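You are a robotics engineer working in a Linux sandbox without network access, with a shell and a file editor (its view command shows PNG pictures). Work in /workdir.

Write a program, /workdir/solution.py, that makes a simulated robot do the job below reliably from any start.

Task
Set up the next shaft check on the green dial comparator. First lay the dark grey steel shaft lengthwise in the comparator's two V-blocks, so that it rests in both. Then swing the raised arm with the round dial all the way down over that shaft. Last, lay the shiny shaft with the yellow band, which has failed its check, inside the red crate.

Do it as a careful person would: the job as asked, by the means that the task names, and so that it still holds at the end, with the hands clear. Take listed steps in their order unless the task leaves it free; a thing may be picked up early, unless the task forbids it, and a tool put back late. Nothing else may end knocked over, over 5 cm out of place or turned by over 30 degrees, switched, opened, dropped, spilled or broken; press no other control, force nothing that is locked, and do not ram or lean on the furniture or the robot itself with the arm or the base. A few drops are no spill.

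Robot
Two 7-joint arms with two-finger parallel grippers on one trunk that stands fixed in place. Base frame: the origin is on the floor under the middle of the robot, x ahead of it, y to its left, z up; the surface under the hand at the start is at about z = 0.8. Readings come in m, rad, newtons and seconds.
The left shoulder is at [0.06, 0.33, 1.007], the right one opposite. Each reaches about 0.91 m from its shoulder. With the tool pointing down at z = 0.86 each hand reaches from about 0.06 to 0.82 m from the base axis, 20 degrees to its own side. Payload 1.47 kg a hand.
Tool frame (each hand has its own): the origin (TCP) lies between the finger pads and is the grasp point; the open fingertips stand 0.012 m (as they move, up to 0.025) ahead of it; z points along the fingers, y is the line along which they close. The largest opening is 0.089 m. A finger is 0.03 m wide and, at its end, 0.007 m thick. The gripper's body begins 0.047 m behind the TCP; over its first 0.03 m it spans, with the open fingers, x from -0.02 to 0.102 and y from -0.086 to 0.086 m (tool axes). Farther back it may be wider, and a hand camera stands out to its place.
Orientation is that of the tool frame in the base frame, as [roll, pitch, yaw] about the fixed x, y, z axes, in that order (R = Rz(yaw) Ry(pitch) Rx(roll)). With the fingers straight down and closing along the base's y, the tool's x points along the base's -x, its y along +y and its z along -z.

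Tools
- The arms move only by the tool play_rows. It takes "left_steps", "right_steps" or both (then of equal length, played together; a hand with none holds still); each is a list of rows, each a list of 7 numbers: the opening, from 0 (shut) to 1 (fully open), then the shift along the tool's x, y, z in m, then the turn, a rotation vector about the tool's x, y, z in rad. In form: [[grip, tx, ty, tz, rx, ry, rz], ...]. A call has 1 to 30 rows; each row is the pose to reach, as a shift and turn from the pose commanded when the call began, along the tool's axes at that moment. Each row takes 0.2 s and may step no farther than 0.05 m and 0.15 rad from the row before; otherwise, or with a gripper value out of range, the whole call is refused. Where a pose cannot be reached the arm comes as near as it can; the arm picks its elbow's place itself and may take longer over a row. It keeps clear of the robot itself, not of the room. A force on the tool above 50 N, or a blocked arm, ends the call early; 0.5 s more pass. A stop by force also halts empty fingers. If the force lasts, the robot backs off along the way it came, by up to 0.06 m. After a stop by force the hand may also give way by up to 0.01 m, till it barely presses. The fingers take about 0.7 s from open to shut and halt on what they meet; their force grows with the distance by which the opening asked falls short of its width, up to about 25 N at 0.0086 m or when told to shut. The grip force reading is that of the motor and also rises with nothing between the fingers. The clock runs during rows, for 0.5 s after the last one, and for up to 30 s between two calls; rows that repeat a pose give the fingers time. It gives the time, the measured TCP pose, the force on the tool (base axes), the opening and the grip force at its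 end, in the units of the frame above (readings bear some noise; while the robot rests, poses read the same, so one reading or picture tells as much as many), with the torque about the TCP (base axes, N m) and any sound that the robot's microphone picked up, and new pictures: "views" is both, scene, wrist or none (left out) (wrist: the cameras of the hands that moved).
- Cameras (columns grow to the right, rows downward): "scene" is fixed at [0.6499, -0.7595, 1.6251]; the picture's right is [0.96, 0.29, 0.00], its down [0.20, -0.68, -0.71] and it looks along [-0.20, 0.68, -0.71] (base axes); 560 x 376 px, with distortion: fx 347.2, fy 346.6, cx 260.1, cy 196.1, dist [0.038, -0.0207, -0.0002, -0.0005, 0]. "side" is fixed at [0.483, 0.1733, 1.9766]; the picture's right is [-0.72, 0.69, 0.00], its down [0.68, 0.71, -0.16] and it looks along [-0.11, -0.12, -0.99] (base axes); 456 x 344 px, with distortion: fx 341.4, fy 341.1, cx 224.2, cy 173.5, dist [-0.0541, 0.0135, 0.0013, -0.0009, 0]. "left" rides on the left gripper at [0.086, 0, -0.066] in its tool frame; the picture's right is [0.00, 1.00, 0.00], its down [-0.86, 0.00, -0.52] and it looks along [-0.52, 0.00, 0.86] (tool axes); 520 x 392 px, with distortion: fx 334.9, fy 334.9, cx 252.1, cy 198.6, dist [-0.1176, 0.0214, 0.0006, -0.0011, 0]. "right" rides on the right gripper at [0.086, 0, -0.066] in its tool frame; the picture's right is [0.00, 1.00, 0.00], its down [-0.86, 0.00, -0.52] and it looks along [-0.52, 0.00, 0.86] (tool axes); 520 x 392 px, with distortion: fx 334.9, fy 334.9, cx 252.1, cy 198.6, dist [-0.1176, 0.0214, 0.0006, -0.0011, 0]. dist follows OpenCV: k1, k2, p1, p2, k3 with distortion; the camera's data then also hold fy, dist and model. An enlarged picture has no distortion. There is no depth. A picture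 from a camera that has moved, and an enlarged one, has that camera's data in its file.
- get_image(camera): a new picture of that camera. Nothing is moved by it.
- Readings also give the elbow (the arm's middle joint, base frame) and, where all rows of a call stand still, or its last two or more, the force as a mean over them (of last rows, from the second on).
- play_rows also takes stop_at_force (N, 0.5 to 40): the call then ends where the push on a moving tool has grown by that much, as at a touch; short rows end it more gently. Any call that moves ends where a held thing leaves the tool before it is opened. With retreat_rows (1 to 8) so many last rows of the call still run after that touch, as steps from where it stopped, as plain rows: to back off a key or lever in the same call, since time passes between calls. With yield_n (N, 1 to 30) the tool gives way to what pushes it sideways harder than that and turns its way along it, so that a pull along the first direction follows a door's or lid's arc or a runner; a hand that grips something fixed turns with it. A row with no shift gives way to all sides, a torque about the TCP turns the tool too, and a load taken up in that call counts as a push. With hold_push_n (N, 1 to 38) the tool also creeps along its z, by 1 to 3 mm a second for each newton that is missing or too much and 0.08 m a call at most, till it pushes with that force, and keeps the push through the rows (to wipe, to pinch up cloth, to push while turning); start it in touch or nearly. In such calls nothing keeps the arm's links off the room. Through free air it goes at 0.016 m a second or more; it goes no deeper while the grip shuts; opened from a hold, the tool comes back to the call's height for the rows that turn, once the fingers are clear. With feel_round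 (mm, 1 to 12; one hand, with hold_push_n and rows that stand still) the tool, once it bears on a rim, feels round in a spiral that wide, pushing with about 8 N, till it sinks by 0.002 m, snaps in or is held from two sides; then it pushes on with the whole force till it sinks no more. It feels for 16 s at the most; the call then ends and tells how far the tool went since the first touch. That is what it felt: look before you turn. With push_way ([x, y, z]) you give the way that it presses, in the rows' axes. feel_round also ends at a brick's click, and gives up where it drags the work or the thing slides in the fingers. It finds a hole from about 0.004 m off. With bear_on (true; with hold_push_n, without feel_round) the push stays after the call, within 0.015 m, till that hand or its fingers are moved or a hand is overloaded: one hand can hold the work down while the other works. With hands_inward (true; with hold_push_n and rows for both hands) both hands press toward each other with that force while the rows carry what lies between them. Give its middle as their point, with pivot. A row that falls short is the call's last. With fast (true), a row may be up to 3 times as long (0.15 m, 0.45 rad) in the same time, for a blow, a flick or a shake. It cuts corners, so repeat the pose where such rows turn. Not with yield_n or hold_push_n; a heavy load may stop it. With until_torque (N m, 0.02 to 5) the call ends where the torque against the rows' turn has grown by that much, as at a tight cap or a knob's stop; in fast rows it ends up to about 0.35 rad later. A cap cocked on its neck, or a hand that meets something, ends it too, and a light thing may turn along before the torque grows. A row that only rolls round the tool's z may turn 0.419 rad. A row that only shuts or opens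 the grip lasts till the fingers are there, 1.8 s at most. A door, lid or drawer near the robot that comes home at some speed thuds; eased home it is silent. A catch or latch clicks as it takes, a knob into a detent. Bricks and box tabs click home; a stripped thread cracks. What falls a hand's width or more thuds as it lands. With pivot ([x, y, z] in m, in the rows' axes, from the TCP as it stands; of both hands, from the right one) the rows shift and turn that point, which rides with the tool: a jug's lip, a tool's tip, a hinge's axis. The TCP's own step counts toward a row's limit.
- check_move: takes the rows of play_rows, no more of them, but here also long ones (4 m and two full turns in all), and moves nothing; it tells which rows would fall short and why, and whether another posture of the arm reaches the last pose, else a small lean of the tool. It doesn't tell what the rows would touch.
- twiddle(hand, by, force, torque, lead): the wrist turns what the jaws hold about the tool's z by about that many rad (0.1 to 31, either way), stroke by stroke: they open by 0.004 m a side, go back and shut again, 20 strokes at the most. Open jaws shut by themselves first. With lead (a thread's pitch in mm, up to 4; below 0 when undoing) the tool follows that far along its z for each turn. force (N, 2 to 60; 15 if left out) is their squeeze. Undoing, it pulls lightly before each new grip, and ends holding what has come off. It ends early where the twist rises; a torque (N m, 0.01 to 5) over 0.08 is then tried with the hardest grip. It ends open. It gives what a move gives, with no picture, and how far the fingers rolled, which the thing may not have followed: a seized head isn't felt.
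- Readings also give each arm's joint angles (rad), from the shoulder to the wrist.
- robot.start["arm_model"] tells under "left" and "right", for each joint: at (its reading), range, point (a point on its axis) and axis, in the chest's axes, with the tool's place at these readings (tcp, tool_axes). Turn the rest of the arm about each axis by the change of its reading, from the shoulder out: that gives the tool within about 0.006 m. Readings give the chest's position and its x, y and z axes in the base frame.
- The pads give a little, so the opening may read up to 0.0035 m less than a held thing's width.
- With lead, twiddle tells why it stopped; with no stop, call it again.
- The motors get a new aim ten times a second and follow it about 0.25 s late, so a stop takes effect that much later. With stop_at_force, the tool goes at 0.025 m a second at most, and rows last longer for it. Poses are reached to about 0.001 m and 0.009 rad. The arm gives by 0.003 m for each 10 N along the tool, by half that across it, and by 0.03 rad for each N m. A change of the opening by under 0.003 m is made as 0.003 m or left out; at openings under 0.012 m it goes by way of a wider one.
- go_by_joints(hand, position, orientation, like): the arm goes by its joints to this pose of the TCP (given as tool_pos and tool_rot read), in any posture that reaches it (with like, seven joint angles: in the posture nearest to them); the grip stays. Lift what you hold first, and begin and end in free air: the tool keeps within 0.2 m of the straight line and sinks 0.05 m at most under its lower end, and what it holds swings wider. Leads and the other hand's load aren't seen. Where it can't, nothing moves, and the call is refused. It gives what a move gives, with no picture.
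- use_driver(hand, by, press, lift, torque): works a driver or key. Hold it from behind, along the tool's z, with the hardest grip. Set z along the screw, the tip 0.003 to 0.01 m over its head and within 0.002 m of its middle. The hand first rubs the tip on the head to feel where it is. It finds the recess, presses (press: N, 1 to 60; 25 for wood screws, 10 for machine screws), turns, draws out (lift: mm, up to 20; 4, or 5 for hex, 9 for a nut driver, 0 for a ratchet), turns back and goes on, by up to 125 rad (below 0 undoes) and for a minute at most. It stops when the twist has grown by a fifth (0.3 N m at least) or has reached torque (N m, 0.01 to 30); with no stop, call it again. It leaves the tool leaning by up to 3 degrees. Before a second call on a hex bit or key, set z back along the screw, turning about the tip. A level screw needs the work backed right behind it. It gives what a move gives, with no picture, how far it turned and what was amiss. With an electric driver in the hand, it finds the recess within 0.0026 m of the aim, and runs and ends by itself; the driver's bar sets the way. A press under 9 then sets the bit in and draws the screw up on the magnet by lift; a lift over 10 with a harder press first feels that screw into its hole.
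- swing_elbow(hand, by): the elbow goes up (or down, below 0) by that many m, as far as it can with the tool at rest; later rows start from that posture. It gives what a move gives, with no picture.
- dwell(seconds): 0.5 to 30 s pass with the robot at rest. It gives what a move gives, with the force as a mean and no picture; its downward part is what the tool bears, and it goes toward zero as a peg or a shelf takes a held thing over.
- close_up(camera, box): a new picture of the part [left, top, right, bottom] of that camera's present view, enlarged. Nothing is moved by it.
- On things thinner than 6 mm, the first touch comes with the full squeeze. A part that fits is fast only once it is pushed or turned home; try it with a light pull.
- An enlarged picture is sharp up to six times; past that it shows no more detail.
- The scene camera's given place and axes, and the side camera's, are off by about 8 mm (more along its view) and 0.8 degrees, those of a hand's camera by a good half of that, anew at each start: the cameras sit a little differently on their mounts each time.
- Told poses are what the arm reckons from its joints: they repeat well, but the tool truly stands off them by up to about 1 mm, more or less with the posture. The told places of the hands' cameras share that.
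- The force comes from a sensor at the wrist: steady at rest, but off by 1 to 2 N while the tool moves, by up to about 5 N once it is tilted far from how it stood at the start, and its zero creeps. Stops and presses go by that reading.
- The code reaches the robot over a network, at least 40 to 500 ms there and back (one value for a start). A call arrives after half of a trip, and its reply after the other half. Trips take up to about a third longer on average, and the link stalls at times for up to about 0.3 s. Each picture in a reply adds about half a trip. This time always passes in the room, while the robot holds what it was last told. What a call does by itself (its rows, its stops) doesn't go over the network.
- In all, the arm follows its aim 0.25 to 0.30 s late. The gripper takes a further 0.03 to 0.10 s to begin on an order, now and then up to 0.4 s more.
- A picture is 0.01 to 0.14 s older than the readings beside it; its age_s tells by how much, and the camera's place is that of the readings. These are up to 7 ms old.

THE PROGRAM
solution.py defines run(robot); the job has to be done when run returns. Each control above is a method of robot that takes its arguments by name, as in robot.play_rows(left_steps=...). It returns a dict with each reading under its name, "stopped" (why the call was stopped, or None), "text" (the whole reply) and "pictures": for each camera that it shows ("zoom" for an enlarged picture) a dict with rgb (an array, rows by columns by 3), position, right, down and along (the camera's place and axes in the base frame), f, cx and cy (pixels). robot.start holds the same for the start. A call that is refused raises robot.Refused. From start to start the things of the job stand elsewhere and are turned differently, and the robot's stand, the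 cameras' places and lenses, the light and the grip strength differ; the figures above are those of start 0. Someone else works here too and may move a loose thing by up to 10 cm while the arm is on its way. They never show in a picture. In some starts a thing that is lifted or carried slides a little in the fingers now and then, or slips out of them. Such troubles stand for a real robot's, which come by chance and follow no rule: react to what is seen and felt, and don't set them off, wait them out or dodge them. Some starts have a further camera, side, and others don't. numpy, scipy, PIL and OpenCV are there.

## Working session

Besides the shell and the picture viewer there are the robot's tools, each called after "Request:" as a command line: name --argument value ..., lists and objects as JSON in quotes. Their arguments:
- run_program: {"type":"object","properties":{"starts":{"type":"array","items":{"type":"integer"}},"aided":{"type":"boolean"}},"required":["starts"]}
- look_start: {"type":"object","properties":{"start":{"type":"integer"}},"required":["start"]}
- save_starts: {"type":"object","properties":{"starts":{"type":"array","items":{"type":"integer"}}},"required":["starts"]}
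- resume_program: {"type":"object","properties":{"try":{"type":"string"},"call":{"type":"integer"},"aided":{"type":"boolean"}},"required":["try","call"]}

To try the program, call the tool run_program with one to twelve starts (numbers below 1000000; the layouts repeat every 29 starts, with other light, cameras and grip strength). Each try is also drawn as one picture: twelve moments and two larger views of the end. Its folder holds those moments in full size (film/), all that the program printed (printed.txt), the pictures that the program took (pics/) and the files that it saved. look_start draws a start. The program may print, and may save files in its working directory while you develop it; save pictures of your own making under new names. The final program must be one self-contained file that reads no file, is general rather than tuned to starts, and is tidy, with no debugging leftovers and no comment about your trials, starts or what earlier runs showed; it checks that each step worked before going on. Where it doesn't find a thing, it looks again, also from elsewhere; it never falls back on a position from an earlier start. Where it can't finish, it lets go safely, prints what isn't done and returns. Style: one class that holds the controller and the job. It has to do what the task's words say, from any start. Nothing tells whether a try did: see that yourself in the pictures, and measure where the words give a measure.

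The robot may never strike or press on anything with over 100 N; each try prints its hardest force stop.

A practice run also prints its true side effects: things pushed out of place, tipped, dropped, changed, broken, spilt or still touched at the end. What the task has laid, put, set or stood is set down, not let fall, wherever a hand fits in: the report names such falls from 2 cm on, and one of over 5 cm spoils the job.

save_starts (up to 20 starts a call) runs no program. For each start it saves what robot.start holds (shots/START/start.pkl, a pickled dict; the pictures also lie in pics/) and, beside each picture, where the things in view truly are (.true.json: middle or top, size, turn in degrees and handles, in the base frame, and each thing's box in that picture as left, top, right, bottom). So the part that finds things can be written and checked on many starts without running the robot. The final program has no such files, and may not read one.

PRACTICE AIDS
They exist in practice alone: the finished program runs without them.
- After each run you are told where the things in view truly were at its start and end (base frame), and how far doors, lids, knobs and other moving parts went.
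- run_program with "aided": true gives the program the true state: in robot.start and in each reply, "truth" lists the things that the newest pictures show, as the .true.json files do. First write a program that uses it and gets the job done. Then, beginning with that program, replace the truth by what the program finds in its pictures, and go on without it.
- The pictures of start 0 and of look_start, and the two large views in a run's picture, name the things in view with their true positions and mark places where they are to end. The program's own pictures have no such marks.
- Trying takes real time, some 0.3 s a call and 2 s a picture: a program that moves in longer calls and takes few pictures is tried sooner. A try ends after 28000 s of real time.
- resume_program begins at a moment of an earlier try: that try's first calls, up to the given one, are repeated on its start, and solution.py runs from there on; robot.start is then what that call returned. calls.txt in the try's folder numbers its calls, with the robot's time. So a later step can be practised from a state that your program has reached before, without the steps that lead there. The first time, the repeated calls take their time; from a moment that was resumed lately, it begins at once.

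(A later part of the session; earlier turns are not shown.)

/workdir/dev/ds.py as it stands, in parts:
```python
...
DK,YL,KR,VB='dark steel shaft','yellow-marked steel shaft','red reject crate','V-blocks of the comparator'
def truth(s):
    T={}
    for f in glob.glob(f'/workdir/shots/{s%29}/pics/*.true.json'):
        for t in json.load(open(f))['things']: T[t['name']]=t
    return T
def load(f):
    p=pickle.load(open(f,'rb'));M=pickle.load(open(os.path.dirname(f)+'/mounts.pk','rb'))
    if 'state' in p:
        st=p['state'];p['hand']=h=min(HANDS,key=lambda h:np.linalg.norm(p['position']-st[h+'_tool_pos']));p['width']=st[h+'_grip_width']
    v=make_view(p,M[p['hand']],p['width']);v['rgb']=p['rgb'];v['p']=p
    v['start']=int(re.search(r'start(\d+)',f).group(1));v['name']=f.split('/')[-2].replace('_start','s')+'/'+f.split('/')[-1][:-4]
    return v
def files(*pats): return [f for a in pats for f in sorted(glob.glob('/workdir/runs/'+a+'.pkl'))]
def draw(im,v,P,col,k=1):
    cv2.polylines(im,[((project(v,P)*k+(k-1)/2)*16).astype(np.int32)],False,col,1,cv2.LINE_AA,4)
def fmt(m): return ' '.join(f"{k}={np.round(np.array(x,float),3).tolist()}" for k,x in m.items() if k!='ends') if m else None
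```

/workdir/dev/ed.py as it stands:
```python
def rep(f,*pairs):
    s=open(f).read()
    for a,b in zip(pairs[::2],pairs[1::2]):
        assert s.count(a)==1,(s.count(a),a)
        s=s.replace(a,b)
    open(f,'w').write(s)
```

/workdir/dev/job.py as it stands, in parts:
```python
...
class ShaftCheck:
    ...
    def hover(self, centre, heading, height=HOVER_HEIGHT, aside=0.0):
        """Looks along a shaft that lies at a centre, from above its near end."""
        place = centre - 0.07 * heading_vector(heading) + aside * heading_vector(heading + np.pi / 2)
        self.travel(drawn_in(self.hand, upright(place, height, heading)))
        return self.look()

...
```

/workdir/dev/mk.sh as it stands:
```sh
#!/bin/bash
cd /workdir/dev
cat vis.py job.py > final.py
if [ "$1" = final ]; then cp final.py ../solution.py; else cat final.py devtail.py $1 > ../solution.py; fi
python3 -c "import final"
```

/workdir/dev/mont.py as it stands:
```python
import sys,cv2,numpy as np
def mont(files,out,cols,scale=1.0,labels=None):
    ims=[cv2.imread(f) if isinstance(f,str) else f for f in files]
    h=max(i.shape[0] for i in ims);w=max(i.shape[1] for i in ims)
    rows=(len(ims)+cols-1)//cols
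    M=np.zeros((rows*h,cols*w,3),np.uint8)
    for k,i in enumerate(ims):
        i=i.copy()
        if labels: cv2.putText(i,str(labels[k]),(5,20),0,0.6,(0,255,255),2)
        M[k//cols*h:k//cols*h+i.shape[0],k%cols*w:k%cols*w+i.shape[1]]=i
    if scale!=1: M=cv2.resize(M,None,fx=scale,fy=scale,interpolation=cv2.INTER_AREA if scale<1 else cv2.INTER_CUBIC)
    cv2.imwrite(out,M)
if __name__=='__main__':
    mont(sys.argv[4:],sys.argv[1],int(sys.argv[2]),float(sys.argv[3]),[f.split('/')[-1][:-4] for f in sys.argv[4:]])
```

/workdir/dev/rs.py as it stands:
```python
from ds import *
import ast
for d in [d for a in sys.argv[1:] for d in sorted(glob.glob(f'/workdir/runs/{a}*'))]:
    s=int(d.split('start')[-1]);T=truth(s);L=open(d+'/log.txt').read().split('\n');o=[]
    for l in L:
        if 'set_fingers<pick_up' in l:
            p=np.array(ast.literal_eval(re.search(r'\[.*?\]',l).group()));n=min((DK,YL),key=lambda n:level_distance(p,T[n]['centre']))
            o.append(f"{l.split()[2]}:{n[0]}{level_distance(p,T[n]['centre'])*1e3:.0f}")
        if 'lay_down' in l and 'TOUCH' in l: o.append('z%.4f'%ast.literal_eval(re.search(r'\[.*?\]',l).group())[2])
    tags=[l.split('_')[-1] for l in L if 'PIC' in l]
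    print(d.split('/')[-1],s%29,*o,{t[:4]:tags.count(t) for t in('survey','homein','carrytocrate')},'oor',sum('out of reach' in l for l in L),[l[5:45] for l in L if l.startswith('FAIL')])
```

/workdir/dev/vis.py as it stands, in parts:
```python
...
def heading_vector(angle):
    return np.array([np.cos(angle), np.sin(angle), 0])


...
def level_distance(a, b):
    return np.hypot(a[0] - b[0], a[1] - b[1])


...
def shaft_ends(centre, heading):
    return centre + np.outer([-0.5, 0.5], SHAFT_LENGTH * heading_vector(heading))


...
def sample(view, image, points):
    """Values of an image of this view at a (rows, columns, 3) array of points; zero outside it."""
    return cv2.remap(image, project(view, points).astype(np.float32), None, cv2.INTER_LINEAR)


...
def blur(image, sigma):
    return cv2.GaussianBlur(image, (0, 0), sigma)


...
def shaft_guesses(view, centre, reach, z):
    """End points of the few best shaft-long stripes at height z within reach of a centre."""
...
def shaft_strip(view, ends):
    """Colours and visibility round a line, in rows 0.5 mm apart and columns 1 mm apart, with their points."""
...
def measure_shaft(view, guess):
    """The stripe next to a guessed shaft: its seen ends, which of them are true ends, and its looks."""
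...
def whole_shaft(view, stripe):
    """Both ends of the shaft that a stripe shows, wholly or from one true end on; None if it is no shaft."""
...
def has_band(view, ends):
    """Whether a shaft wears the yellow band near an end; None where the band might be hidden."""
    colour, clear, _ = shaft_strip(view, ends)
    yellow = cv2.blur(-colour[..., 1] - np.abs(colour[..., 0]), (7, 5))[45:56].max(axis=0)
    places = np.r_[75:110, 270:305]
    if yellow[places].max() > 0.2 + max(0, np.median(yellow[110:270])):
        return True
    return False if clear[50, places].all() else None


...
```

Request:
run_program --starts '[142,138,120,123,127,129]'

```text
start 142: the program ran to its end; ended at 245 s after 99 calls; force stops 0; side effects: none; picture: runs/011_start142/film.png
truly, at the start (base frame, m): dark steel shaft middle [0.292, -0.206, 0.805], turned -91.0 degrees; V-blocks of the comparator top [0.625, -0.13, 0.852], turned -90.0 degrees; dial arm middle [0.716, -0.134, 0.976], turned to 75.0 degrees (shut 0.0, open 100.0); yellow-marked steel shaft middle [0.546, -0.269, 0.805], turned -12.0 degrees; red reject crate top [0.412, 0.367, 0.814], turned 108.0 degrees; dial plunger middle [0.663, -0.13, 0.975], slid to -0.0 (shut 0.0, open 0.008); 8 mm GO ring gauge middle [0.585, 0.065, 0.805], turned -103.0 degrees
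truly, at the end (base frame, m): dark steel shaft middle [0.625, -0.129, 0.857], turned 90.0 degrees; V-blocks of the comparator top [0.625, -0.13, 0.852], turned -90.0 degrees; dial arm middle [0.638, -0.134, 0.925], turned to -0.0 degrees (shut 0.0, open 100.0); yellow-marked steel shaft middle [0.414, 0.362, 0.819], turned 83.0 degrees; red reject crate top [0.412, 0.367, 0.814], turned 108.0 degrees; reject crate middle [0.412, 0.367, 0.837], turned 108.0 degrees
truly, parts that move: dial arm turns from 0 (shut) to 100 (open) degrees: 75 at the start, -0 to 75 on the way, -0 at the end; dial plunger slides from 0 (shut) to 8 (open) mm: -0 at the start, -0 to 2.5 on the way, 2.5 at the end; sliding jaw of the caliper slides from 0 (shut) to 130 (open) mm: 20 at the start, 20 to 20 on the way, 20 at the end; lid of the gauge case turns from 0 (shut) to 105 (open) degrees: -0 at the start, -0 to -0 on the way, -0 at the end; dial needle turns from 0 (shut) to 576 (open) degrees: -0.1 at the start, -0.1 to 180.4 on the way, 180.4 at the end
All three steps are done.

start 138: the program ran to its end; ended at 169 s after 72 calls; force stops 0; side effects: none; picture: runs/011_start138/film.png
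truly, at the start (base frame, m): dark steel shaft middle [0.401, -0.215, 0.805], turned -89.0 degrees; V-blocks of the comparator top [0.575, -0.13, 0.852], turned -90.0 degrees; dial arm middle [0.666, -0.134, 0.976], turned to 75.0 degrees (shut 0.0, open 100.0); yellow-marked steel shaft middle [0.347, -0.223, 0.805], turned -96.0 degrees; red reject crate top [0.36, 0.2, 0.814], turned -90.0 degrees; dial plunger middle [0.613, -0.13, 0.975], slid to -0.0 (shut 0.0, open 0.008); reject crate middle [0.36, 0.2, 0.837], turned -90.0 degrees; 8 mm GO ring gauge middle [0.535, 0.065, 0.805], turned -103.0 degrees; 10 mm GO ring gauge middle [0.535, 0.145, 0.805], turned -78.0 degrees; lid of the gauge case middle [0.679, 0.1, 0.824], turned to -0.0 degrees (shut 0.0, open 105.0); wooden gauge case middle [0.68, 0.1, 0.81], turned -90.0 degrees
truly, at the end (base frame, m): dark steel shaft middle [0.575, -0.131, 0.857], turned 90.0 degrees; V-blocks of the comparator top [0.575, -0.13, 0.852], turned -90.0 degrees; dial arm middle [0.588, -0.134, 0.925], turned to -0.0 degrees (shut 0.0, open 100.0); yellow-marked steel shaft middle [0.361, 0.199, 0.819], turned 115.0 degrees; red reject crate top [0.36, 0.2, 0.814], turned -90.0 degrees
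truly, parts that move: dial arm turns from 0 (shut) to 100 (open) degrees: 75 at the start, -0 to 75 on the way, -0 at the end; dial plunger slides from 0 (shut) to 8 (open) mm: -0 at the start, -0 to 2.5 on the way, 2.5 at the end; lid of the gauge case turns from 0 (shut) to 105 (open) degrees: -0 at the start, -0 to -0 on the way, -0 at the end; dial needle turns from 0 (shut) to 576 (open) degrees: -0.1 at the start, -0.1 to 180.4 on the way, 180.4 at the end; sliding jaw of the caliper slides from 0 (shut) to 130 (open) mm: 20 at the start, 20 to 20 on the way, 20 at the end
All three steps are done.

start 120: the program ran to its end; ended at 201 s after 77 calls; force stops 0; side effects: none; picture: runs/011_start120/film.png
truly, at the start (base frame, m): dark steel shaft middle [0.374, -0.301, 0.805], turned 95.0 degrees; V-blocks of the comparator top [0.575, -0.18, 0.852], turned -90.0 degrees; dial arm middle [0.666, -0.184, 0.976], turned to 75.0 degrees (shut 0.0, open 100.0); yellow-marked steel shaft middle [0.457, -0.186, 0.805], turned 68.0 degrees; red reject crate top [0.343, 0.27, 0.814], turned 72.0 degrees; dial plunger middle [0.613, -0.18, 0.975], slid to -0.0 (shut 0.0, open 0.008); reject crate middle [0.343, 0.27, 0.837], turned 72.0 degrees; 8 mm GO ring gauge middle [0.535, 0.015, 0.805], turned -103.0 degrees; 10 mm GO ring gauge middle [0.535, 0.095, 0.805], turned -78.0 degrees
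truly, at the end (base frame, m): dark steel shaft middle [0.575, -0.178, 0.857], turned -90.0 degrees; V-blocks of the comparator top [0.575, -0.18, 0.852], turned -90.0 degrees; dial arm middle [0.588, -0.184, 0.925], turned to -0.0 degrees (shut 0.0, open 100.0); yellow-marked steel shaft middle [0.342, 0.265, 0.819], turned 96.0 degrees; red reject crate top [0.343, 0.27, 0.814], turned 72.0 degrees
truly, parts that move: dial arm turns from 0 (shut) to 100 (open) degrees: 75 at the start, -0 to 75.6 on the way, -0 at the end; dial plunger slides from 0 (shut) to 8 (open) mm: -0 at the start, -0 to 2.5 on the way, 2.5 at the end; dial needle turns from 0 (shut) to 576 (open) degrees: -0.1 at the start, -0.1 to 180.4 on the way, 180.4 at the end; sliding jaw of the caliper slides from 0 (shut) to 130 (open) mm: 20 at the start, 20 to 20 on the way, 20 at the end; lid of the gauge case turns from 0 (shut) to 105 (open) degrees: -0 at the start, -0 to -0 on the way, -0 at the end
All three steps are done.

start 123: the program ran to its end; ended at 204 s after 75 calls; force stops 0; side effects: none; picture: runs/011_start123/film.png
truly, at the start (base frame, m): dark steel shaft middle [0.42, -0.081, 0.805], turned -122.0 degrees; V-blocks of the comparator top [0.575, -0.13, 0.852], turned -90.0 degrees; dial arm middle [0.666, -0.134, 0.976], turned to 75.0 degrees (shut 0.0, open 100.0); yellow-marked steel shaft middle [0.365, -0.247, 0.805], turned -174.0 degrees; red reject crate top [0.316, 0.199, 0.814], turned -95.0 degrees; dial plunger middle [0.613, -0.13, 0.975], slid to -0.0 (shut 0.0, open 0.008); reject crate middle [0.316, 0.199, 0.837], turned -95.0 degrees; 8 mm GO ring gauge middle [0.535, 0.065, 0.805], turned -103.0 degrees; 10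 mm GO ring gauge middle [0.535, 0.145, 0.805], turned -78.0 degrees; dial needle middle [0.665, -0.13, 1.001], turned to -0.1 degrees (shut 0.0, open 576.0); lid of the gauge case middle [0.679, 0.1, 0.824], turned to -0.0 degrees (shut 0.0, open 105.0); wooden gauge case middle [0.68, 0.1, 0.81], turned -90.0 degrees
truly, at the end (base frame, m): dark steel shaft middle [0.575, -0.131, 0.857], turned 90.0 degrees; V-blocks of the comparator top [0.575, -0.13, 0.852], turned -90.0 degrees; dial arm middle [0.588, -0.134, 0.925], turned to -0.0 degrees (shut 0.0, open 100.0); yellow-marked steel shaft middle [0.315, 0.199, 0.819], turned 110.0 degrees; red reject crate top [0.316, 0.199, 0.814], turned -95.0 degrees
truly, parts that move: dial arm turns from 0 (shut) to 100 (open) degrees: 75 at the start, -0 to 75.6 on the way, -0 at the end; dial plunger slides from 0 (shut) to 8 (open) mm: -0 at the start, -0 to 2.5 on the way, 2.5 at the end; dial needle turns from 0 (shut) to 576 (open) degrees: -0.1 at the start, -0.1 to 180.4 on the way, 180.4 at the end; lid of the gauge case turns from 0 (shut) to 105 (open) degrees: -0 at the start, -0 to -0 on the way, -0 at the end; sliding jaw of the caliper slides from 0 (shut) to 130 (open) mm: 20 at the start, 20 to 20 on the way, 20 at the end; right bench drawer slides from 0 (shut) to 340 (open) mm: 0 at the start, 0 to 0 on the way, 0 at the end
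All three steps are done.

start 127: the program ran to its end; ended at 224 s after 93 calls; force stops 0; side effects: none; picture: runs/011_start127/film.png
truly, at the start (base frame, m): dark steel shaft middle [0.361, -0.093, 0.805], turned 158.0 degrees; V-blocks of the comparator top [0.625, -0.18, 0.852], turned -90.0 degrees; dial arm middle [0.716, -0.184, 0.976], turned to 75.0 degrees (shut 0.0, open 100.0); yellow-marked steel shaft middle [0.338, -0.289, 0.805], turned -58.0 degrees; red reject crate top [0.394, 0.111, 0.814], turned 173.0 degrees; reject crate middle [0.394, 0.111, 0.837], turned 173.0 degrees; 8 mm GO ring gauge middle [0.585, 0.015, 0.805], turned -103.0 degrees; 10 mm GO ring gauge middle [0.585, 0.095, 0.805], turned -78.0 degrees; dial plunger middle [0.663, -0.18, 0.975], slid to -0.0 (shut 0.0, open 0.008); lid of the gauge case middle [0.729, 0.05, 0.824], turned to -0.0 degrees (shut 0.0, open 105.0)
truly, at the end (base frame, m): dark steel shaft middle [0.625, -0.181, 0.857], turned 90.0 degrees; V-blocks of the comparator top [0.625, -0.18, 0.852], turned -90.0 degrees; dial arm middle [0.638, -0.184, 0.925], turned to -0.0 degrees (shut 0.0, open 100.0); yellow-marked steel shaft middle [0.391, 0.111, 0.819], turned -162.0 degrees; red reject crate top [0.394, 0.111, 0.814], turned 173.0 degrees
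truly, parts that move: dial arm turns from 0 (shut) to 100 (open) degrees: 75 at the start, -0 to 75 on the way, -0 at the end; dial plunger slides from 0 (shut) to 8 (open) mm: -0 at the start, -0 to 2.5 on the way, 2.5 at the end; lid of the gauge case turns from 0 (shut) to 105 (open) degrees: -0 at the start, -0 to -0 on the way, -0 at the end; sliding jaw of the caliper slides from 0 (shut) to 130 (open) mm: 20 at the start, 20 to 20 on the way, 20 at the end; dial needle turns from 0 (shut) to 576 (open) degrees: -0.1 at the start, -0.1 to 180.4 on the way, 180.4 at the end
Setback: the shaft isn't where it was seen.
Setback: the shaft isn't where it was seen.
All three steps are done.

start 129: the program ran to its end; ended at 182 s after 71 calls; force stops 0; side effects: none; picture: runs/011_start129/film.png
truly, at the start (base frame, m): dark steel shaft middle [0.432, -0.41, 0.805], turned -37.0 degrees; V-blocks of the comparator top [0.625, -0.18, 0.852], turned -90.0 degrees; dial arm middle [0.716, -0.184, 0.976], turned to 75.0 degrees (shut 0.0, open 100.0); yellow-marked steel shaft middle [0.475, -0.142, 0.805], turned 53.0 degrees; red reject crate top [0.402, 0.192, 0.814], turned 112.0 degrees; reject crate middle [0.402, 0.192, 0.837], turned 112.0 degrees; 8 mm GO ring gauge middle [0.585, 0.015, 0.805], turned -103.0 degrees; 10 mm GO ring gauge middle [0.585, 0.095, 0.805], turned -78.0 degrees; dial plunger middle [0.663, -0.18, 0.975], slid to -0.0 (shut 0.0, open 0.008); lid of the gauge case middle [0.729, 0.05, 0.824], turned to -0.0 degrees (shut 0.0, open 105.0); wooden gauge case middle [0.73, 0.05, 0.81], turned -90.0 degrees
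truly, at the end (base frame, m): dark steel shaft middle [0.625, -0.183, 0.857], turned -90.0 degrees; V-blocks of the comparator top [0.625, -0.18, 0.852], turned -90.0 degrees; dial arm middle [0.638, -0.184, 0.925], turned to -0.0 degrees (shut 0.0, open 100.0); yellow-marked steel shaft middle [0.403, 0.189, 0.819], turned -44.0 degrees; red reject crate top [0.402, 0.192, 0.814], turned 112.0 degrees
truly, parts that move: dial arm turns from 0 (shut) to 100 (open) degrees: 75 at the start, 0 to 75 on the way, -0 at the end; dial plunger slides from 0 (shut) to 8 (open) mm: -0 at the start, -0 to 2.5 on the way, 2.5 at the end; lid of the gauge case turns from 0 (shut) to 105 (open) degrees: -0 at the start, -0 to -0 on the way, -0 at the end; sliding jaw of the caliper slides from 0 (shut) to 130 (open) mm: 20 at the start, 20 to 20 on the way, 20 at the end; right bench drawer slides from 0 (shut) to 340 (open) mm: 0 at the start, 0 to 0 on the way, 0 at the end; dial needle turns from 0 (shut) to 576 (open) degrees: 180.4 at the start, 180.4 to 180.4 on the way, 180.4 at the end; left bench drawer slides from 0 (shut) to 340 (open) mm: 0 at the start, 0 to 0 on the way, 0 at the end
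All three steps are done.
```

```bash
cd /workdir/dev; python3 rs.py 011
```

```text
011_start120 4 r:d1 z0.8739 l:y2 z0.8389 {'surv': 6, 'home': 4, 'carr': 1} oor 0 []
011_start123 7 r:d1 z0.8756 r:y1 z0.8386 {'surv': 6, 'home': 4, 'carr': 1} oor 0 []
011_start127 11 r:d2 z0.8729 r:y4 z0.8384 {'surv': 9, 'home': 8, 'carr': 1} oor 0 ["the shaft isn't where it was seen", "the shaft isn't where it was seen"]
011_start129 13 r:d1 z0.8751 r:y1 z0.8384 {'surv': 3, 'home': 4, 'carr': 1} oor 0 []
011_start138 22 r:d1 z0.8735 r:y1 z0.8386 {'surv': 3, 'home': 4, 'carr': 1} oor 0 []
011_start142 26 r:d1 z0.8737 r:y1 z0.8254 l:d220 z0.8389 {'surv': 6, 'home': 6, 'carr': 1} oor 0 []
```

```bash
cd /workdir/dev; cat > t10.py <<'E'
from ds import *
ims=[]
for f in files(*sys.argv[1:]):
    v=load(f);im=v['rgb'][:,:,::-1].copy();p=v['p']['pose'];c=p[:3]+.07*heading_vector(p[3])
    for g in shaft_guesses(v,c,.36 if 'survey' in f else .18,.805)[:4]:
        m=measure_shaft(v,g);e=m and whole_shaft(v,m);draw(im,v,np.linspace(*g,20),(255,0,0))
        if m and m['alone']>.1: print(v['name'][-9:],m['ends'].mean(0)[:2],fmt(m),'-' if e is None else has_band(v,e));draw(im,v,np.linspace(*m['ends'],20),(0,0,255))
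    ims.append(im)
mont(ims,'o.png',4,.7)
E
grep -E "PIC|FAIL" ../runs/011_start127/log.txt | tr '\n' ' '; python3 t10.py '011_start127/*homein'
```

```text
  PIC 01_survey   PIC 02_survey   PIC 03_survey   PIC 04_inspect   PIC 05_homein   PIC 06_homein FAIL the shaft isn't where it was seen   PIC 07_inspect   PIC 08_survey   PIC 09_survey   PIC 10_survey   PIC 11_homein   PIC 12_homein FAIL the shaft isn't where it was seen   PIC 13_inspect   PIC 14_survey   PIC 15_survey   PIC 16_survey   PIC 17_homein   PIC 18_homein   PIC 19_pickup   PIC 20_inspect   PIC 21_inspect   PIC 22_inspect   PIC 23_homein   PIC 24_homein   PIC 25_pickup   PIC 26_carrytocrate   PIC 27_rejectbandedshaft 05_homein [ 0.341 -0.294] true_ends=[1.0, 0.0] length=0.235 cover=0.997 alone=0.979 tint=[-0.054, 0.007] shade=0.111 True
05_homein [ 0.375 -0.097] true_ends=[1.0, 0.0] length=0.22 cover=0.619 alone=0.536 tint=[-0.027, 0.033] shade=-0.084 False
05_homein [ 0.309 -0.242] true_ends=[0.0, 0.0] length=0.108 cover=0.976 alone=0.944 tint=[-0.033, -0.022] shade=0.088 -
05_homein [ 0.442 -0.124] true_ends=[1.0, 0.0] length=0.075 cover=0.999 alone=1.0 tint=[-0.037, 0.019] shade=-0.0 -
06_homein [ 0.341 -0.294] true_ends=[1.0, 0.0] length=0.235 cover=0.987 alone=0.957 tint=[-0.041, 0.006] shade=0.198 True
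06_homein [ 0.315 -0.072] true_ends=[0.0, 0.0] length=0.135 cover=0.912 alone=0.763 tint=[-0.007, 0.041] shade=-0.032 -
06_homein [ 0.304 -0.236] true_ends=[1.0, 0.0] length=0.085 cover=0.988 alone=0.965 tint=[0.005, -0.01] shade=0.073 -
11_homein [ 0.341 -0.294] true_ends=[1.0, 0.0] length=0.236 cover=0.995 alone=0.975 tint=[-0.054, 0.008] shade=0.149 True
11_homein [ 0.441 -0.124] true_ends=[1.0, 0.0] length=0.076 cover=1.0 alone=1.0 tint=[-0.023, 0.029] shade=-0.04 -
11_homein [ 0.441 -0.124] true_ends=[1.0, 0.0] length=0.077 cover=0.998 alone=1.0 tint=[-0.026, 0.02] shade=-0.016 -
12_homein [ 0.341 -0.294] true_ends=[1.0, 0.0] length=0.235 cover=0.991 alone=0.957 tint=[-0.047, 0.007] shade=0.15 True
12_homein [ 0.317 -0.074] true_ends=[0.0, 0.0] length=0.136 cover=0.908 alone=0.779 tint=[-0.028, 0.034] shade=-0.104 -
17_homein [ 0.341 -0.297] true_ends=[0.0, 0.0] length=0.232 cover=0.987 alone=0.944 tint=[-0.06, 0.006] shade=0.135 -
17_homein [ 0.359 -0.092] true_ends=[1.0, 0.0] length=0.253 cover=0.917 alone=0.842 tint=[-0.016, 0.036] shade=0.012 False
17_homein [ 0.315 -0.256] true_ends=[0.0, 0.0] length=0.137 cover=0.965 alone=0.912 tint=[-0.078, -0.026] shade=0.04 -
17_homein [ 0.427 -0.119] true_ends=[1.0, 0.0] length=0.102 cover=0.972 alone=1.0 tint=[-0.036, 0.021] shade=-0.134 -
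18_homein [ 0.358 -0.091] true_ends=[1.0, 0.0] length=0.253 cover=0.999 alone=0.838 tint=[0.021, 0.049] shade=0.038 False
18_homein [ 0.318 -0.262] true_ends=[0.0, 0.0] length=0.15 cover=0.998 alone=0.82 tint=[-0.051, 0.004] shade=0.142 -
18_homein [0.216 0.108] true_ends=[0.0, 1.0] length=0.104 cover=0.979 alone=0.904 tint=[0.373, 0.033] shade=0.226 -
18_homein [ 0.426 -0.118] true_ends=[1.0, 0.0] length=0.105 cover=0.968 alone=1.0 tint=[0.01, 0.028] shade=-0.125 -
23_homein [ 0.341 -0.293] true_ends=[1.0, 0.0] length=0.238 cover=0.992 alone=0.966 tint=[-0.055, 0.009] shade=0.088 True
23_homein [ 0.308 -0.239] true_ends=[0.0, 0.0] length=0.104 cover=0.979 alone=0.942 tint=[-0.04, -0.023] shade=0.071 -
24_homein [ 0.342 -0.294] true_ends=[1.0, 0.0] length=0.232 cover=0.998 alone=0.966 tint=[-0.055, 0.014] shade=0.135 True
24_homein [ 0.307 -0.24 ] true_ends=[0.0, 0.0] length=0.09 cover=0.975 alone=0.978 tint=[-0.012, -0.021] shade=0.032 -
```

View /workdir/dev/o.png

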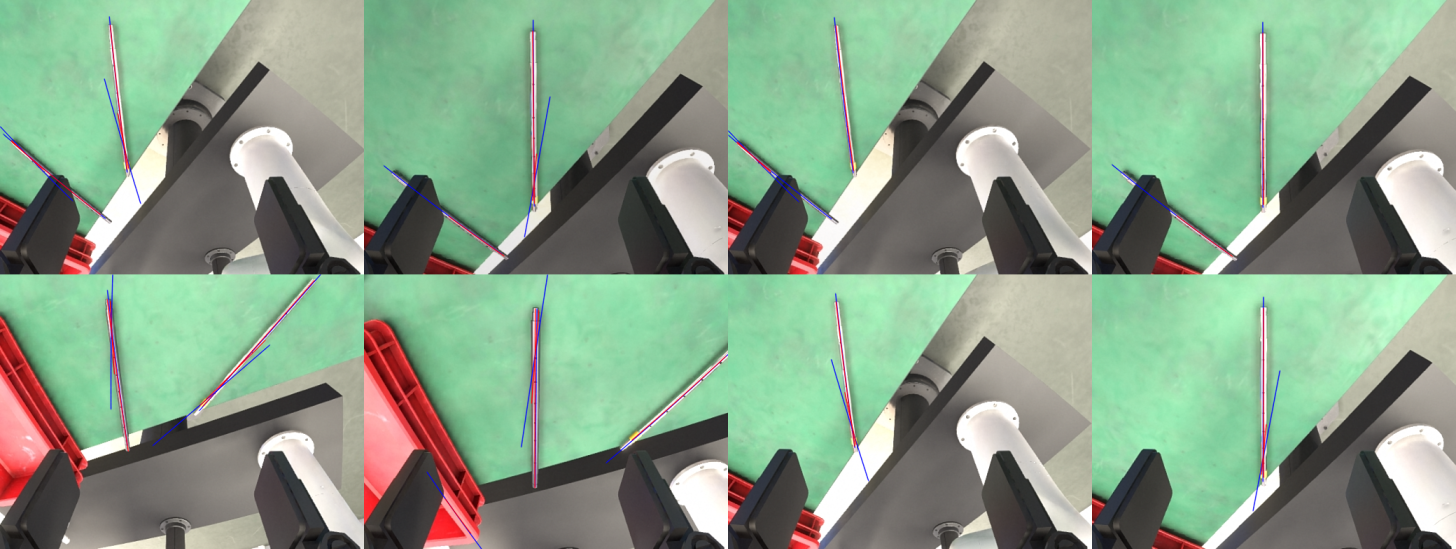

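```bash
cd /workdir/dev; cat > t11.py <<'E'
# strips of the true shafts in early views
from ds import *
out=[]
for d in sorted(glob.glob('/workdir/runs/0*')):
    if not os.path.exists(d+'/mounts.pk') or '/010_' in d: continue
    fs=sorted(glob.glob(d+'/0[1-6]_survey.pkl')+glob.glob(d+'/0[4-6]_round.pkl')+glob.glob(d+'/*homein.pkl')+glob.glob(d+'/*hover.pkl'))
    for f in fs:
        v=load(f);T=truth(v['start'])
        for n in (DK,YL):
            g=shaft_ends(T[n]['centre'],np.radians(T[n]['yaw']));m=measure_shaft(v,g);e=m and whole_shaft(v,m)
            if e is None or level_distance(e.mean(0),T[n]['centre'])>.012 or m['cover']<.75: continue
            c,cl,pts=shaft_strip(v,e)
            if cl[50,70:310].all(): out.append(dict(name=v['name'],y=n==YL,c=c,rgb=sample(v,v['rgb'],pts),far=v['place'][2]>1.2,m=m))
pickle.dump(out,open('strips.pk','wb'));print(len(out))
E
python3 t11.py; cat > t12.py <<'E'
from ds import *
S=pickle.load(open('strips.pk','rb'))
def old(c):
    y = cv2.blur(-c[..., 1] - np.abs(c[..., 0]), (7, 5))[45:56].max(axis=0)
    return y[np.r_[75:110, 270:305]].max()-max(0,np.median(y[110:270]))
def lin(c):
    y = cv2.blur(0.5*c[...,0]-c[..., 1]-1.5*np.maximum(c[...,0]-.15,0), (7, 7))[45:56].max(axis=0)
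    return y[np.r_[75:110, 270:305]].max()-max(0,np.median(y[110:270]))
for fn in (old,lin):
  for far in (True,False):
    for y in (True,False):
        r=sorted((fn(s['c']),s['name'][3:13]) for s in S if s['far']==far and s['y']==y);r=r if y else r[::-1]
        print(fn.__name__,'far' if far else 'near','Y' if y else 'D',len(r),*[f'{a:.2f}:{b}' for a,b in r[:5]])
for y in (True,False): print(np.percentile([s['m']['shade'] for s in S if s['y']==y],[0,10,50,90,100]))
Y=sorted([s for s in S if s['y']],key=lambda s:old(s['c']))[:9]+sorted([s for s in S if not s['y']],key=lambda s:-lin(s['c']))[:3]
mont([s['rgb'][:,:,::-1] for s in Y],'o.png',3,1.25,[s['name'][3:] for s in Y])
E
python3 t12.py
```

```text
185
old far Y 58 0.20:s127/01_su 0.25:s59/01_sur 0.26:s127/02_su 0.31:s58/03_sur 0.32:s59/03_sur
old far D 61 0.05:s20007/05_ 0.04:s138/02_su 0.03:s20007/06_ 0.02:s20007/04_ 0.02:s110/02_su
old near Y 38 0.33:s127/12_ho 0.34:s142/05_ho 0.35:s127/11_ho 0.35:s127/06_ho 0.36:s59/13_hom
old near D 28 -0.00:s20007/08_ -0.00:s129/06_ho -0.01:s123/06_ho -0.01:s123/05_ho -0.01:s127/17_ho
lin far Y 58 0.21:s127/01_su 0.25:s59/01_sur 0.27:s127/02_su 0.31:s58/03_sur 0.32:s59/03_sur
lin far D 61 0.07:s110/01_su 0.06:s41/04_rou 0.06:s110/02_su 0.06:s138/02_su 0.05:s123/02_su
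lin near Y 38 0.33:s142/05_ho 0.35:s127/12_ho 0.36:s127/06_ho 0.36:s59/13_hom 0.36:s127/11_ho
lin near D 28 0.06:s1005/08_h 0.05:s10/08_hov 0.03:s123/05_ho 0.03:s138/05_ho 0.03:s123/06_ho
[0.016 0.091 0.168 0.244 0.725]
[-0.376 -0.127 -0.001  0.156  0.202]
```

View /workdir/dev/o.png

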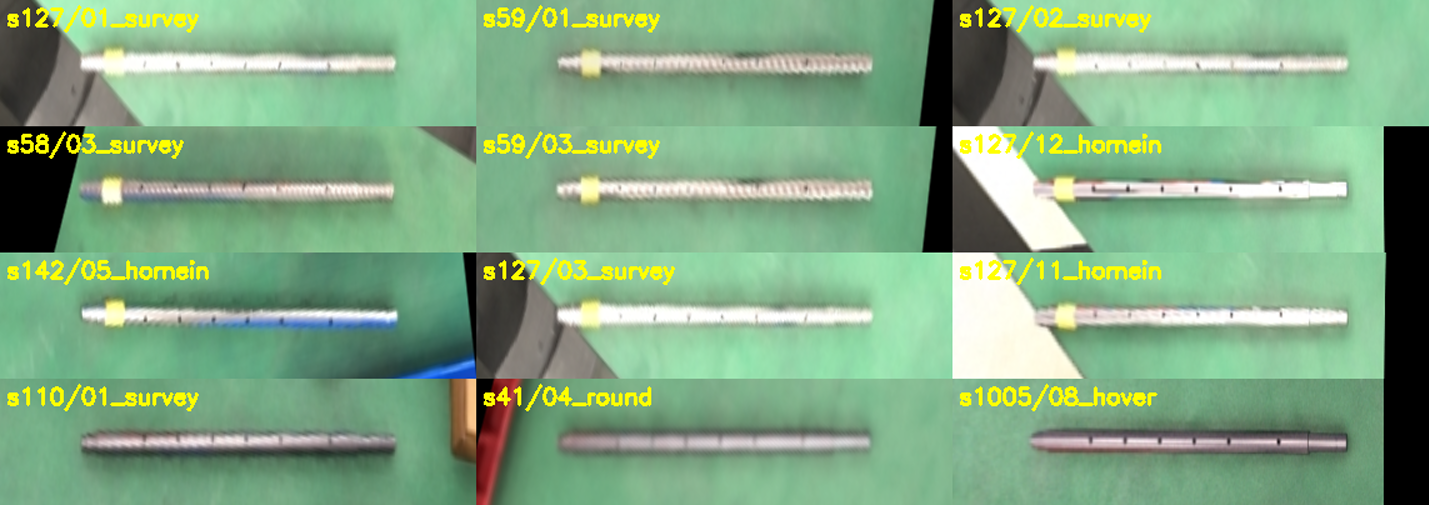

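```bash
cd /workdir/dev; python3 - <<'E'
from ds import *
S=pickle.load(open('strips.pk','rb'))
for rows,k in ((slice(42,59),(7,3)),(slice(40,61),(7,3))):
    def fn(c):
        y = cv2.blur(-c[..., 1] - np.abs(c[..., 0]), k)[rows].max(axis=0)
        return y[np.r_[75:110, 270:305]].max()-max(0,np.median(y[110:270]))
    for y in (True,False):
        r=sorted((fn(s['c']),s['name'][3:13]) for s in S if s['y']==y);r=r if y else r[::-1];print(y,*[f'{a:.2f}:{b}' for a,b in r[:5]])
from ed import rep
rep('vis.py','''(7, 5))[45:56].max(axis=0)''','''(7, 3))[42:59].max(axis=0)''',
'''    if yellow[places].max() > 0.2 + max(0, np.median(yellow[110:270])):
        return True
    return False if clear[50, places].all() else None
''','''    strength = yellow[places].max() - max(0, np.median(yellow[110:270]))
    if strength > 0.16:
        return True
    return False if strength < 0.11 and clear[50, places].all() else None
''','None where the band might be hidden.','None where the view leaves that open.')
E
./mk.sh
```

```text
True 0.31:s127/01_su 0.33:s59/01_sur 0.37:s127/02_su 0.38:s58/03_sur 0.38:s127/12_ho
False 0.09:s41/08_hov 0.07:s110/01_su 0.07:s138/02_su 0.06:s1005/08_h 0.05:s41/04_rou
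True 0.33:s127/01_su 0.34:s59/01_sur 0.38:s127/02_su 0.38:s58/03_sur 0.38:s127/12_ho
False 0.09:s41/08_hov 0.07:s110/01_su 0.07:s138/02_su 0.06:s1005/08_h 0.05:s41/04_rou
```

Request:
run_program --starts '[2915,5816,8717,11618,14519,17420]'

```text
start 2915: the program ran to its end; ended at 183 s after 75 calls; force stops 0; side effects: none; picture: runs/012_start2915/film.png
truly, at the start (base frame, m): dark steel shaft middle [0.404, -0.078, 0.805], turned 84.0 degrees; V-blocks of the comparator top [0.575, -0.13, 0.852], turned -90.0 degrees; dial arm middle [0.666, -0.134, 0.976], turned to 75.0 degrees (shut 0.0, open 100.0); yellow-marked steel shaft middle [0.297, -0.196, 0.805], turned -64.0 degrees; red reject crate top [0.319, 0.383, 0.814], turned -106.0 degrees; dial plunger middle [0.613, -0.13, 0.975], slid to -0.0 (shut 0.0, open 0.008); 10 mm GO ring gauge middle [0.535, 0.145, 0.805], turned -78.0 degrees; 8 mm GO ring gauge middle [0.535, 0.065, 0.805], turned -103.0 degrees; reject crate middle [0.319, 0.383, 0.837], turned -106.0 degrees; lid of the gauge case middle [0.679, 0.1, 0.824], turned to -0.0 degrees (shut 0.0, open 105.0); wooden gauge case middle [0.68, 0.1, 0.81], turned -90.0 degrees
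truly, at the end (base frame, m): dark steel shaft middle [0.575, -0.131, 0.857], turned -90.0 degrees; V-blocks of the comparator top [0.575, -0.13, 0.852], turned -90.0 degrees; dial arm middle [0.588, -0.134, 0.925], turned to -0.0 degrees (shut 0.0, open 100.0); yellow-marked steel shaft middle [0.318, 0.379, 0.819], turned -81.0 degrees; red reject crate top [0.319, 0.383, 0.814], turned -106.0 degrees; reject crate middle [0.319, 0.383, 0.837], turned -106.0 degrees
truly, parts that move: dial arm turns from 0 (shut) to 100 (open) degrees: 75 at the start, -0 to 75 on the way, -0 at the end; dial plunger slides from 0 (shut) to 8 (open) mm: -0 at the start, -0 to 2.5 on the way, 2.5 at the end; lid of the gauge case turns from 0 (shut) to 105 (open) degrees: -0 at the start, -0 to -0 on the way, -0 at the end; dial needle turns from 0 (shut) to 576 (open) degrees: -0.1 at the start, -0.1 to -0.1 on the way, -0.1 at the end; sliding jaw of the caliper slides from 0 (shut) to 130 (open) mm: 20 at the start, 20 to 20 on the way, 20 at the end
All three steps are done.

start 5816: the program ran to its end; ended at 201 s after 77 calls; force stops 0; side effects: none; picture: runs/012_start5816/film.png
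truly, at the start (base frame, m): dark steel shaft middle [0.503, -0.125, 0.805], turned -86.0 degrees; V-blocks of the comparator top [0.625, -0.13, 0.852], turned -90.0 degrees; dial arm middle [0.716, -0.134, 0.976], turned to 75.0 degrees (shut 0.0, open 100.0); yellow-marked steel shaft middle [0.372, -0.153, 0.805], turned -112.0 degrees; red reject crate top [0.391, 0.208, 0.814], turned -7.0 degrees; reject crate middle [0.391, 0.208, 0.837], turned -7.0 degrees; dial plunger middle [0.663, -0.13, 0.975], slid to -0.0 (shut 0.0, open 0.008); 8 mm GO ring gauge middle [0.585, 0.065, 0.805], turned -103.0 degrees; 10 mm GO ring gauge middle [0.585, 0.145, 0.805], turned -78.0 degrees
truly, at the end (base frame, m): dark steel shaft middle [0.625, -0.132, 0.857], turned 90.0 degrees; V-blocks of the comparator top [0.625, -0.13, 0.852], turned -90.0 degrees; dial arm middle [0.638, -0.134, 0.925], turned to -0.0 degrees (shut 0.0, open 100.0); yellow-marked steel shaft middle [0.394, 0.206, 0.819], turned -31.0 degrees; red reject crate top [0.391, 0.208, 0.814], turned -7.0 degrees
truly, parts that move: dial arm turns from 0 (shut) to 100 (open) degrees: 75 at the start, -0 to 75 on the way, -0 at the end; dial plunger slides from 0 (shut) to 8 (open) mm: -0 at the start, -0 to 2.5 on the way, 2.5 at the end; sliding jaw of the caliper slides from 0 (shut) to 130 (open) mm: 20 at the start, 20 to 20 on the way, 20 at the end; lid of the gauge case turns from 0 (shut) to 105 (open) degrees: -0 at the start, -0 to -0 on the way, -0 at the end; dial needle turns from 0 (shut) to 576 (open) degrees: -0.1 at the start, -0.1 to 180.4 on the way, 180.4 at the end
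All three steps are done.

start 8717: the program ran to its end; ended at 176 s after 75 calls; force stops 0; side effects: none; picture: runs/012_start8717/film.png
truly, at the start (base frame, m): dark steel shaft middle [0.507, -0.294, 0.805], turned 77.0 degrees; V-blocks of the comparator top [0.625, -0.18, 0.852], turned -90.0 degrees; dial arm middle [0.716, -0.184, 0.976], turned to 75.0 degrees (shut 0.0, open 100.0); yellow-marked steel shaft middle [0.386, -0.125, 0.805], turned 77.0 degrees; red reject crate top [0.388, 0.198, 0.814], turned 86.0 degrees; reject crate middle [0.388, 0.198, 0.837], turned 86.0 degrees; 10 mm GO ring gauge middle [0.585, 0.095, 0.805], turned -78.0 degrees; 8 mm GO ring gauge middle [0.585, 0.015, 0.805], turned -103.0 degrees; dial plunger middle [0.663, -0.18, 0.975], slid to -0.0 (shut 0.0, open 0.008)
truly, at the end (base frame, m): dark steel shaft middle [0.625, -0.182, 0.857], turned 90.0 degrees; V-blocks of the comparator top [0.625, -0.18, 0.852], turned -90.0 degrees; dial arm middle [0.638, -0.184, 0.925], turned to -0.0 degrees (shut 0.0, open 100.0); yellow-marked steel shaft middle [0.39, 0.192, 0.819], turned 111.0 degrees; red reject crate top [0.388, 0.198, 0.814], turned 86.0 degrees
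truly, parts that move: dial arm turns from 0 (shut) to 100 (open) degrees: 75 at the start, -0 to 75 on the way, -0 at the end; dial plunger slides from 0 (shut) to 8 (open) mm: -0 at the start, -0 to 2.5 on the way, 2.5 at the end; sliding jaw of the caliper slides from 0 (shut) to 130 (open) mm: 20 at the start, 20 to 20 on the way, 20 at the end; lid of the gauge case turns from 0 (shut) to 105 (open) degrees: -0 at the start, -0 to -0 on the way, -0 at the end; dial needle turns from 0 (shut) to 576 (open) degrees: -0.1 at the start, -0.1 to 180.4 on the way, 180.4 at the end
All three steps are done.

start 11618: the program ran to its end; ended at 200 s after 75 calls; force stops 0; side effects: none; picture: runs/012_start11618/film.png
truly, at the start (base frame, m): dark steel shaft middle [0.449, -0.219, 0.805], turned 63.0 degrees; V-blocks of the comparator top [0.575, -0.13, 0.852], turned -90.0 degrees; dial arm middle [0.666, -0.134, 0.976], turned to 75.0 degrees (shut 0.0, open 100.0); yellow-marked steel shaft middle [0.293, -0.258, 0.805], turned 79.0 degrees; red reject crate top [0.349, 0.409, 0.814], turned -117.0 degrees; dial plunger middle [0.613, -0.13, 0.975], slid to -0.0 (shut 0.0, open 0.008); 8 mm GO ring gauge middle [0.535, 0.065, 0.805], turned -103.0 degrees; 10 mm GO ring gauge middle [0.535, 0.145, 0.805], turned -78.0 degrees; lid of the gauge case middle [0.679, 0.1, 0.824], turned to -0.0 degrees (shut 0.0, open 105.0); wooden gauge case middle [0.68, 0.1, 0.81], turned -90.0 degrees
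truly, at the end (base frame, m): dark steel shaft middle [0.575, -0.131, 0.857], turned 90.0 degrees; V-blocks of the comparator top [0.575, -0.13, 0.852], turned -90.0 degrees; dial arm middle [0.588, -0.134, 0.925], turned to -0.0 degrees (shut 0.0, open 100.0); yellow-marked steel shaft middle [0.348, 0.405, 0.819], turned -92.0 degrees; red reject crate top [0.349, 0.409, 0.814], turned -117.0 degrees; reject crate middle [0.349, 0.409, 0.837], turned -117.0 degrees
truly, parts that move: dial arm turns from 0 (shut) to 100 (open) degrees: 75 at the start, -0 to 76.3 on the way, -0 at the end; dial plunger slides from 0 (shut) to 8 (open) mm: -0 at the start, -0 to 2.5 on the way, 2.5 at the end; lid of the gauge case turns from 0 (shut) to 105 (open) degrees: -0 at the start, -0 to -0 on the way, -0 at the end; dial needle turns from 0 (shut) to 576 (open) degrees: -0.1 at the start, -0.1 to -0.1 on the way, -0.1 at the end; sliding jaw of the caliper slides from 0 (shut) to 130 (open) mm: 20 at the start, 20 to 20 on the way, 20 at the end; right bench drawer slides from 0 (shut) to 340 (open) mm: 0 at the start, 0 to 0 on the way, 0 at the end; left bench drawer slides from 0 (shut) to 340 (open) mm: 0 at the start, 0 to 0 on the way, 0 at the end
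All three steps are done.

start 14519: the program ran to its end; ended at 630 s after 192 calls; force stops 0; side effects: none; picture: runs/012_start14519/film.png
truly, at the start (base frame, m): dark steel shaft middle [0.449, -0.112, 0.805], turned -104.0 degrees; V-blocks of the comparator top [0.575, -0.08, 0.852], turned -90.0 degrees; dial arm middle [0.666, -0.084, 0.976], turned to 75.0 degrees (shut 0.0, open 100.0); yellow-marked steel shaft middle [0.272, -0.158, 0.805], turned 62.0 degrees; red reject crate top [0.331, 0.255, 0.814], turned -70.0 degrees; dial plunger middle [0.613, -0.08, 0.975], slid to -0.0 (shut 0.0, open 0.008); 8 mm GO ring gauge middle [0.535, 0.115, 0.805], turned -103.0 degrees; 10 mm GO ring gauge middle [0.535, 0.195, 0.805], turned -78.0 degrees; lid of the gauge case middle [0.679, 0.15, 0.824], turned to -0.0 degrees (shut 0.0, open 105.0); reject crate middle [0.331, 0.255, 0.837], turned -70.0 degrees; wooden gauge case middle [0.68, 0.15, 0.81], turned -90.0 degrees; steel shaft middle [0.651, 0.344, 0.805], turned 180.0 degrees; sliding jaw of the caliper middle [0.775, -0.004, 0.805], slid to 0.02 (shut 0.0, open 0.13); steel shaft middle [0.659, 0.354, 0.805], turned 180.0 degrees; red-marked steel shaft middle [0.662, 0.365, 0.805], turned 180.0 degrees; steel shaft middle [0.647, 0.375, 0.805], turned 180.0 degrees
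truly, at the end (base frame, m): dark steel shaft middle [0.575, -0.08, 0.857], turned -90.0 degrees; V-blocks of the comparator top [0.575, -0.08, 0.852], turned -90.0 degrees; dial arm middle [0.588, -0.084, 0.925], turned to -0.0 degrees (shut 0.0, open 100.0); yellow-marked steel shaft middle [0.272, -0.158, 0.805], turned 62.0 degrees; red reject crate top [0.331, 0.255, 0.814], turned -70.0 degrees
truly, parts that move: dial arm turns from 0 (shut) to 100 (open) degrees: 75 at the start, -0 to 75 on the way, -0 at the end; dial plunger slides from 0 (shut) to 8 (open) mm: -0 at the start, -0 to 2.5 on the way, 2.5 at the end; lid of the gauge case turns from 0 (shut) to 105 (open) degrees: -0 at the start, -0 to -0 on the way, -0 at the end; sliding jaw of the caliper slides from 0 (shut) to 130 (open) mm: 20 at the start, 20 to 20 on the way, 20 at the end; dial needle turns from 0 (shut) to 576 (open) degrees: -0.1 at the start, -0.1 to 180.4 on the way, 180.4 at the end
Setback: the hand fell short of its goal.
Setback: the hand fell short of its goal.
Setback: the hand fell short of its goal.
Setback: the hand fell short of its goal.
Setback: the hand fell short of its goal.
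Setback: the hand fell short of its goal.
Setback: the hand fell short of its goal.
Setback: the hand fell short of its goal.
Not done: lay the banded shaft in the red crate.

start 17420: the program ran to its end; ended at 213 s after 76 calls; force stops 0; side effects: none; picture: runs/012_start17420/film.png
truly, at the start (base frame, m): dark steel shaft middle [0.438, -0.264, 0.805], turned -8.0 degrees; V-blocks of the comparator top [0.625, -0.13, 0.852], turned -90.0 degrees; dial arm middle [0.716, -0.134, 0.976], turned to 75.0 degrees (shut 0.0, open 100.0); yellow-marked steel shaft middle [0.385, -0.349, 0.805], turned 12.0 degrees; red reject crate top [0.358, 0.206, 0.814], turned -98.0 degrees; reject crate middle [0.358, 0.206, 0.837], turned -98.0 degrees; dial plunger middle [0.663, -0.13, 0.975], slid to -0.0 (shut 0.0, open 0.008); 8 mm GO ring gauge middle [0.585, 0.065, 0.805], turned -103.0 degrees
truly, at the end (base frame, m): dark steel shaft middle [0.625, -0.132, 0.857], turned -90.0 degrees; V-blocks of the comparator top [0.625, -0.13, 0.852], turned -90.0 degrees; dial arm middle [0.638, -0.134, 0.925], turned to -0.0 degrees (shut 0.0, open 100.0); yellow-marked steel shaft middle [0.358, 0.203, 0.819], turned -73.0 degrees; red reject crate top [0.358, 0.206, 0.814], turned -98.0 degrees
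truly, parts that move: dial arm turns from 0 (shut) to 100 (open) degrees: 75 at the start, -0 to 76.1 on the way, -0 at the end; dial plunger slides from 0 (shut) to 8 (open) mm: -0 at the start, -0 to 2.5 on the way, 2.5 at the end; sliding jaw of the caliper slides from 0 (shut) to 130 (open) mm: 20 at the start, 20 to 20 on the way, 20 at the end; lid of the gauge case turns from 0 (shut) to 105 (open) degrees: -0 at the start, -0 to -0 on the way, -0 at the end
All three steps are done.
```

```bash
cd /workdir/dev; python3 rs.py 012
```

```text
012_start11618 18 r:d1 z0.8740 l:y1 z0.8393 {'surv': 6, 'home': 4, 'carr': 1} oor 0 []
012_start14519 19 r:d1 z0.8740 {'surv': 60, 'home': 2, 'carr': 0} oor 8 ['the hand fell short of its goal', 'the hand fell short of its goal', 'the hand fell short of its goal', 'the hand fell short of its goal', 'the hand fell short of its goal', 'the hand fell short of its goal', 'the hand fell short of its goal', 'the hand fell short of its goal']
012_start17420 20 r:d1 z0.8737 r:y2 z0.8387 {'surv': 6, 'home': 4, 'carr': 1} oor 0 []
012_start2915 15 r:d0 z0.8744 l:y1 z0.8393 {'surv': 6, 'home': 4, 'carr': 1} oor 0 []
012_start5816 16 r:d1 z0.8797 l:y2 z0.8390 {'surv': 6, 'home': 4, 'carr': 1} oor 0 []
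012_start8717 17 r:d2 z0.8738 l:y3 z0.8391 {'surv': 6, 'home': 4, 'carr': 1} oor 0 []
```

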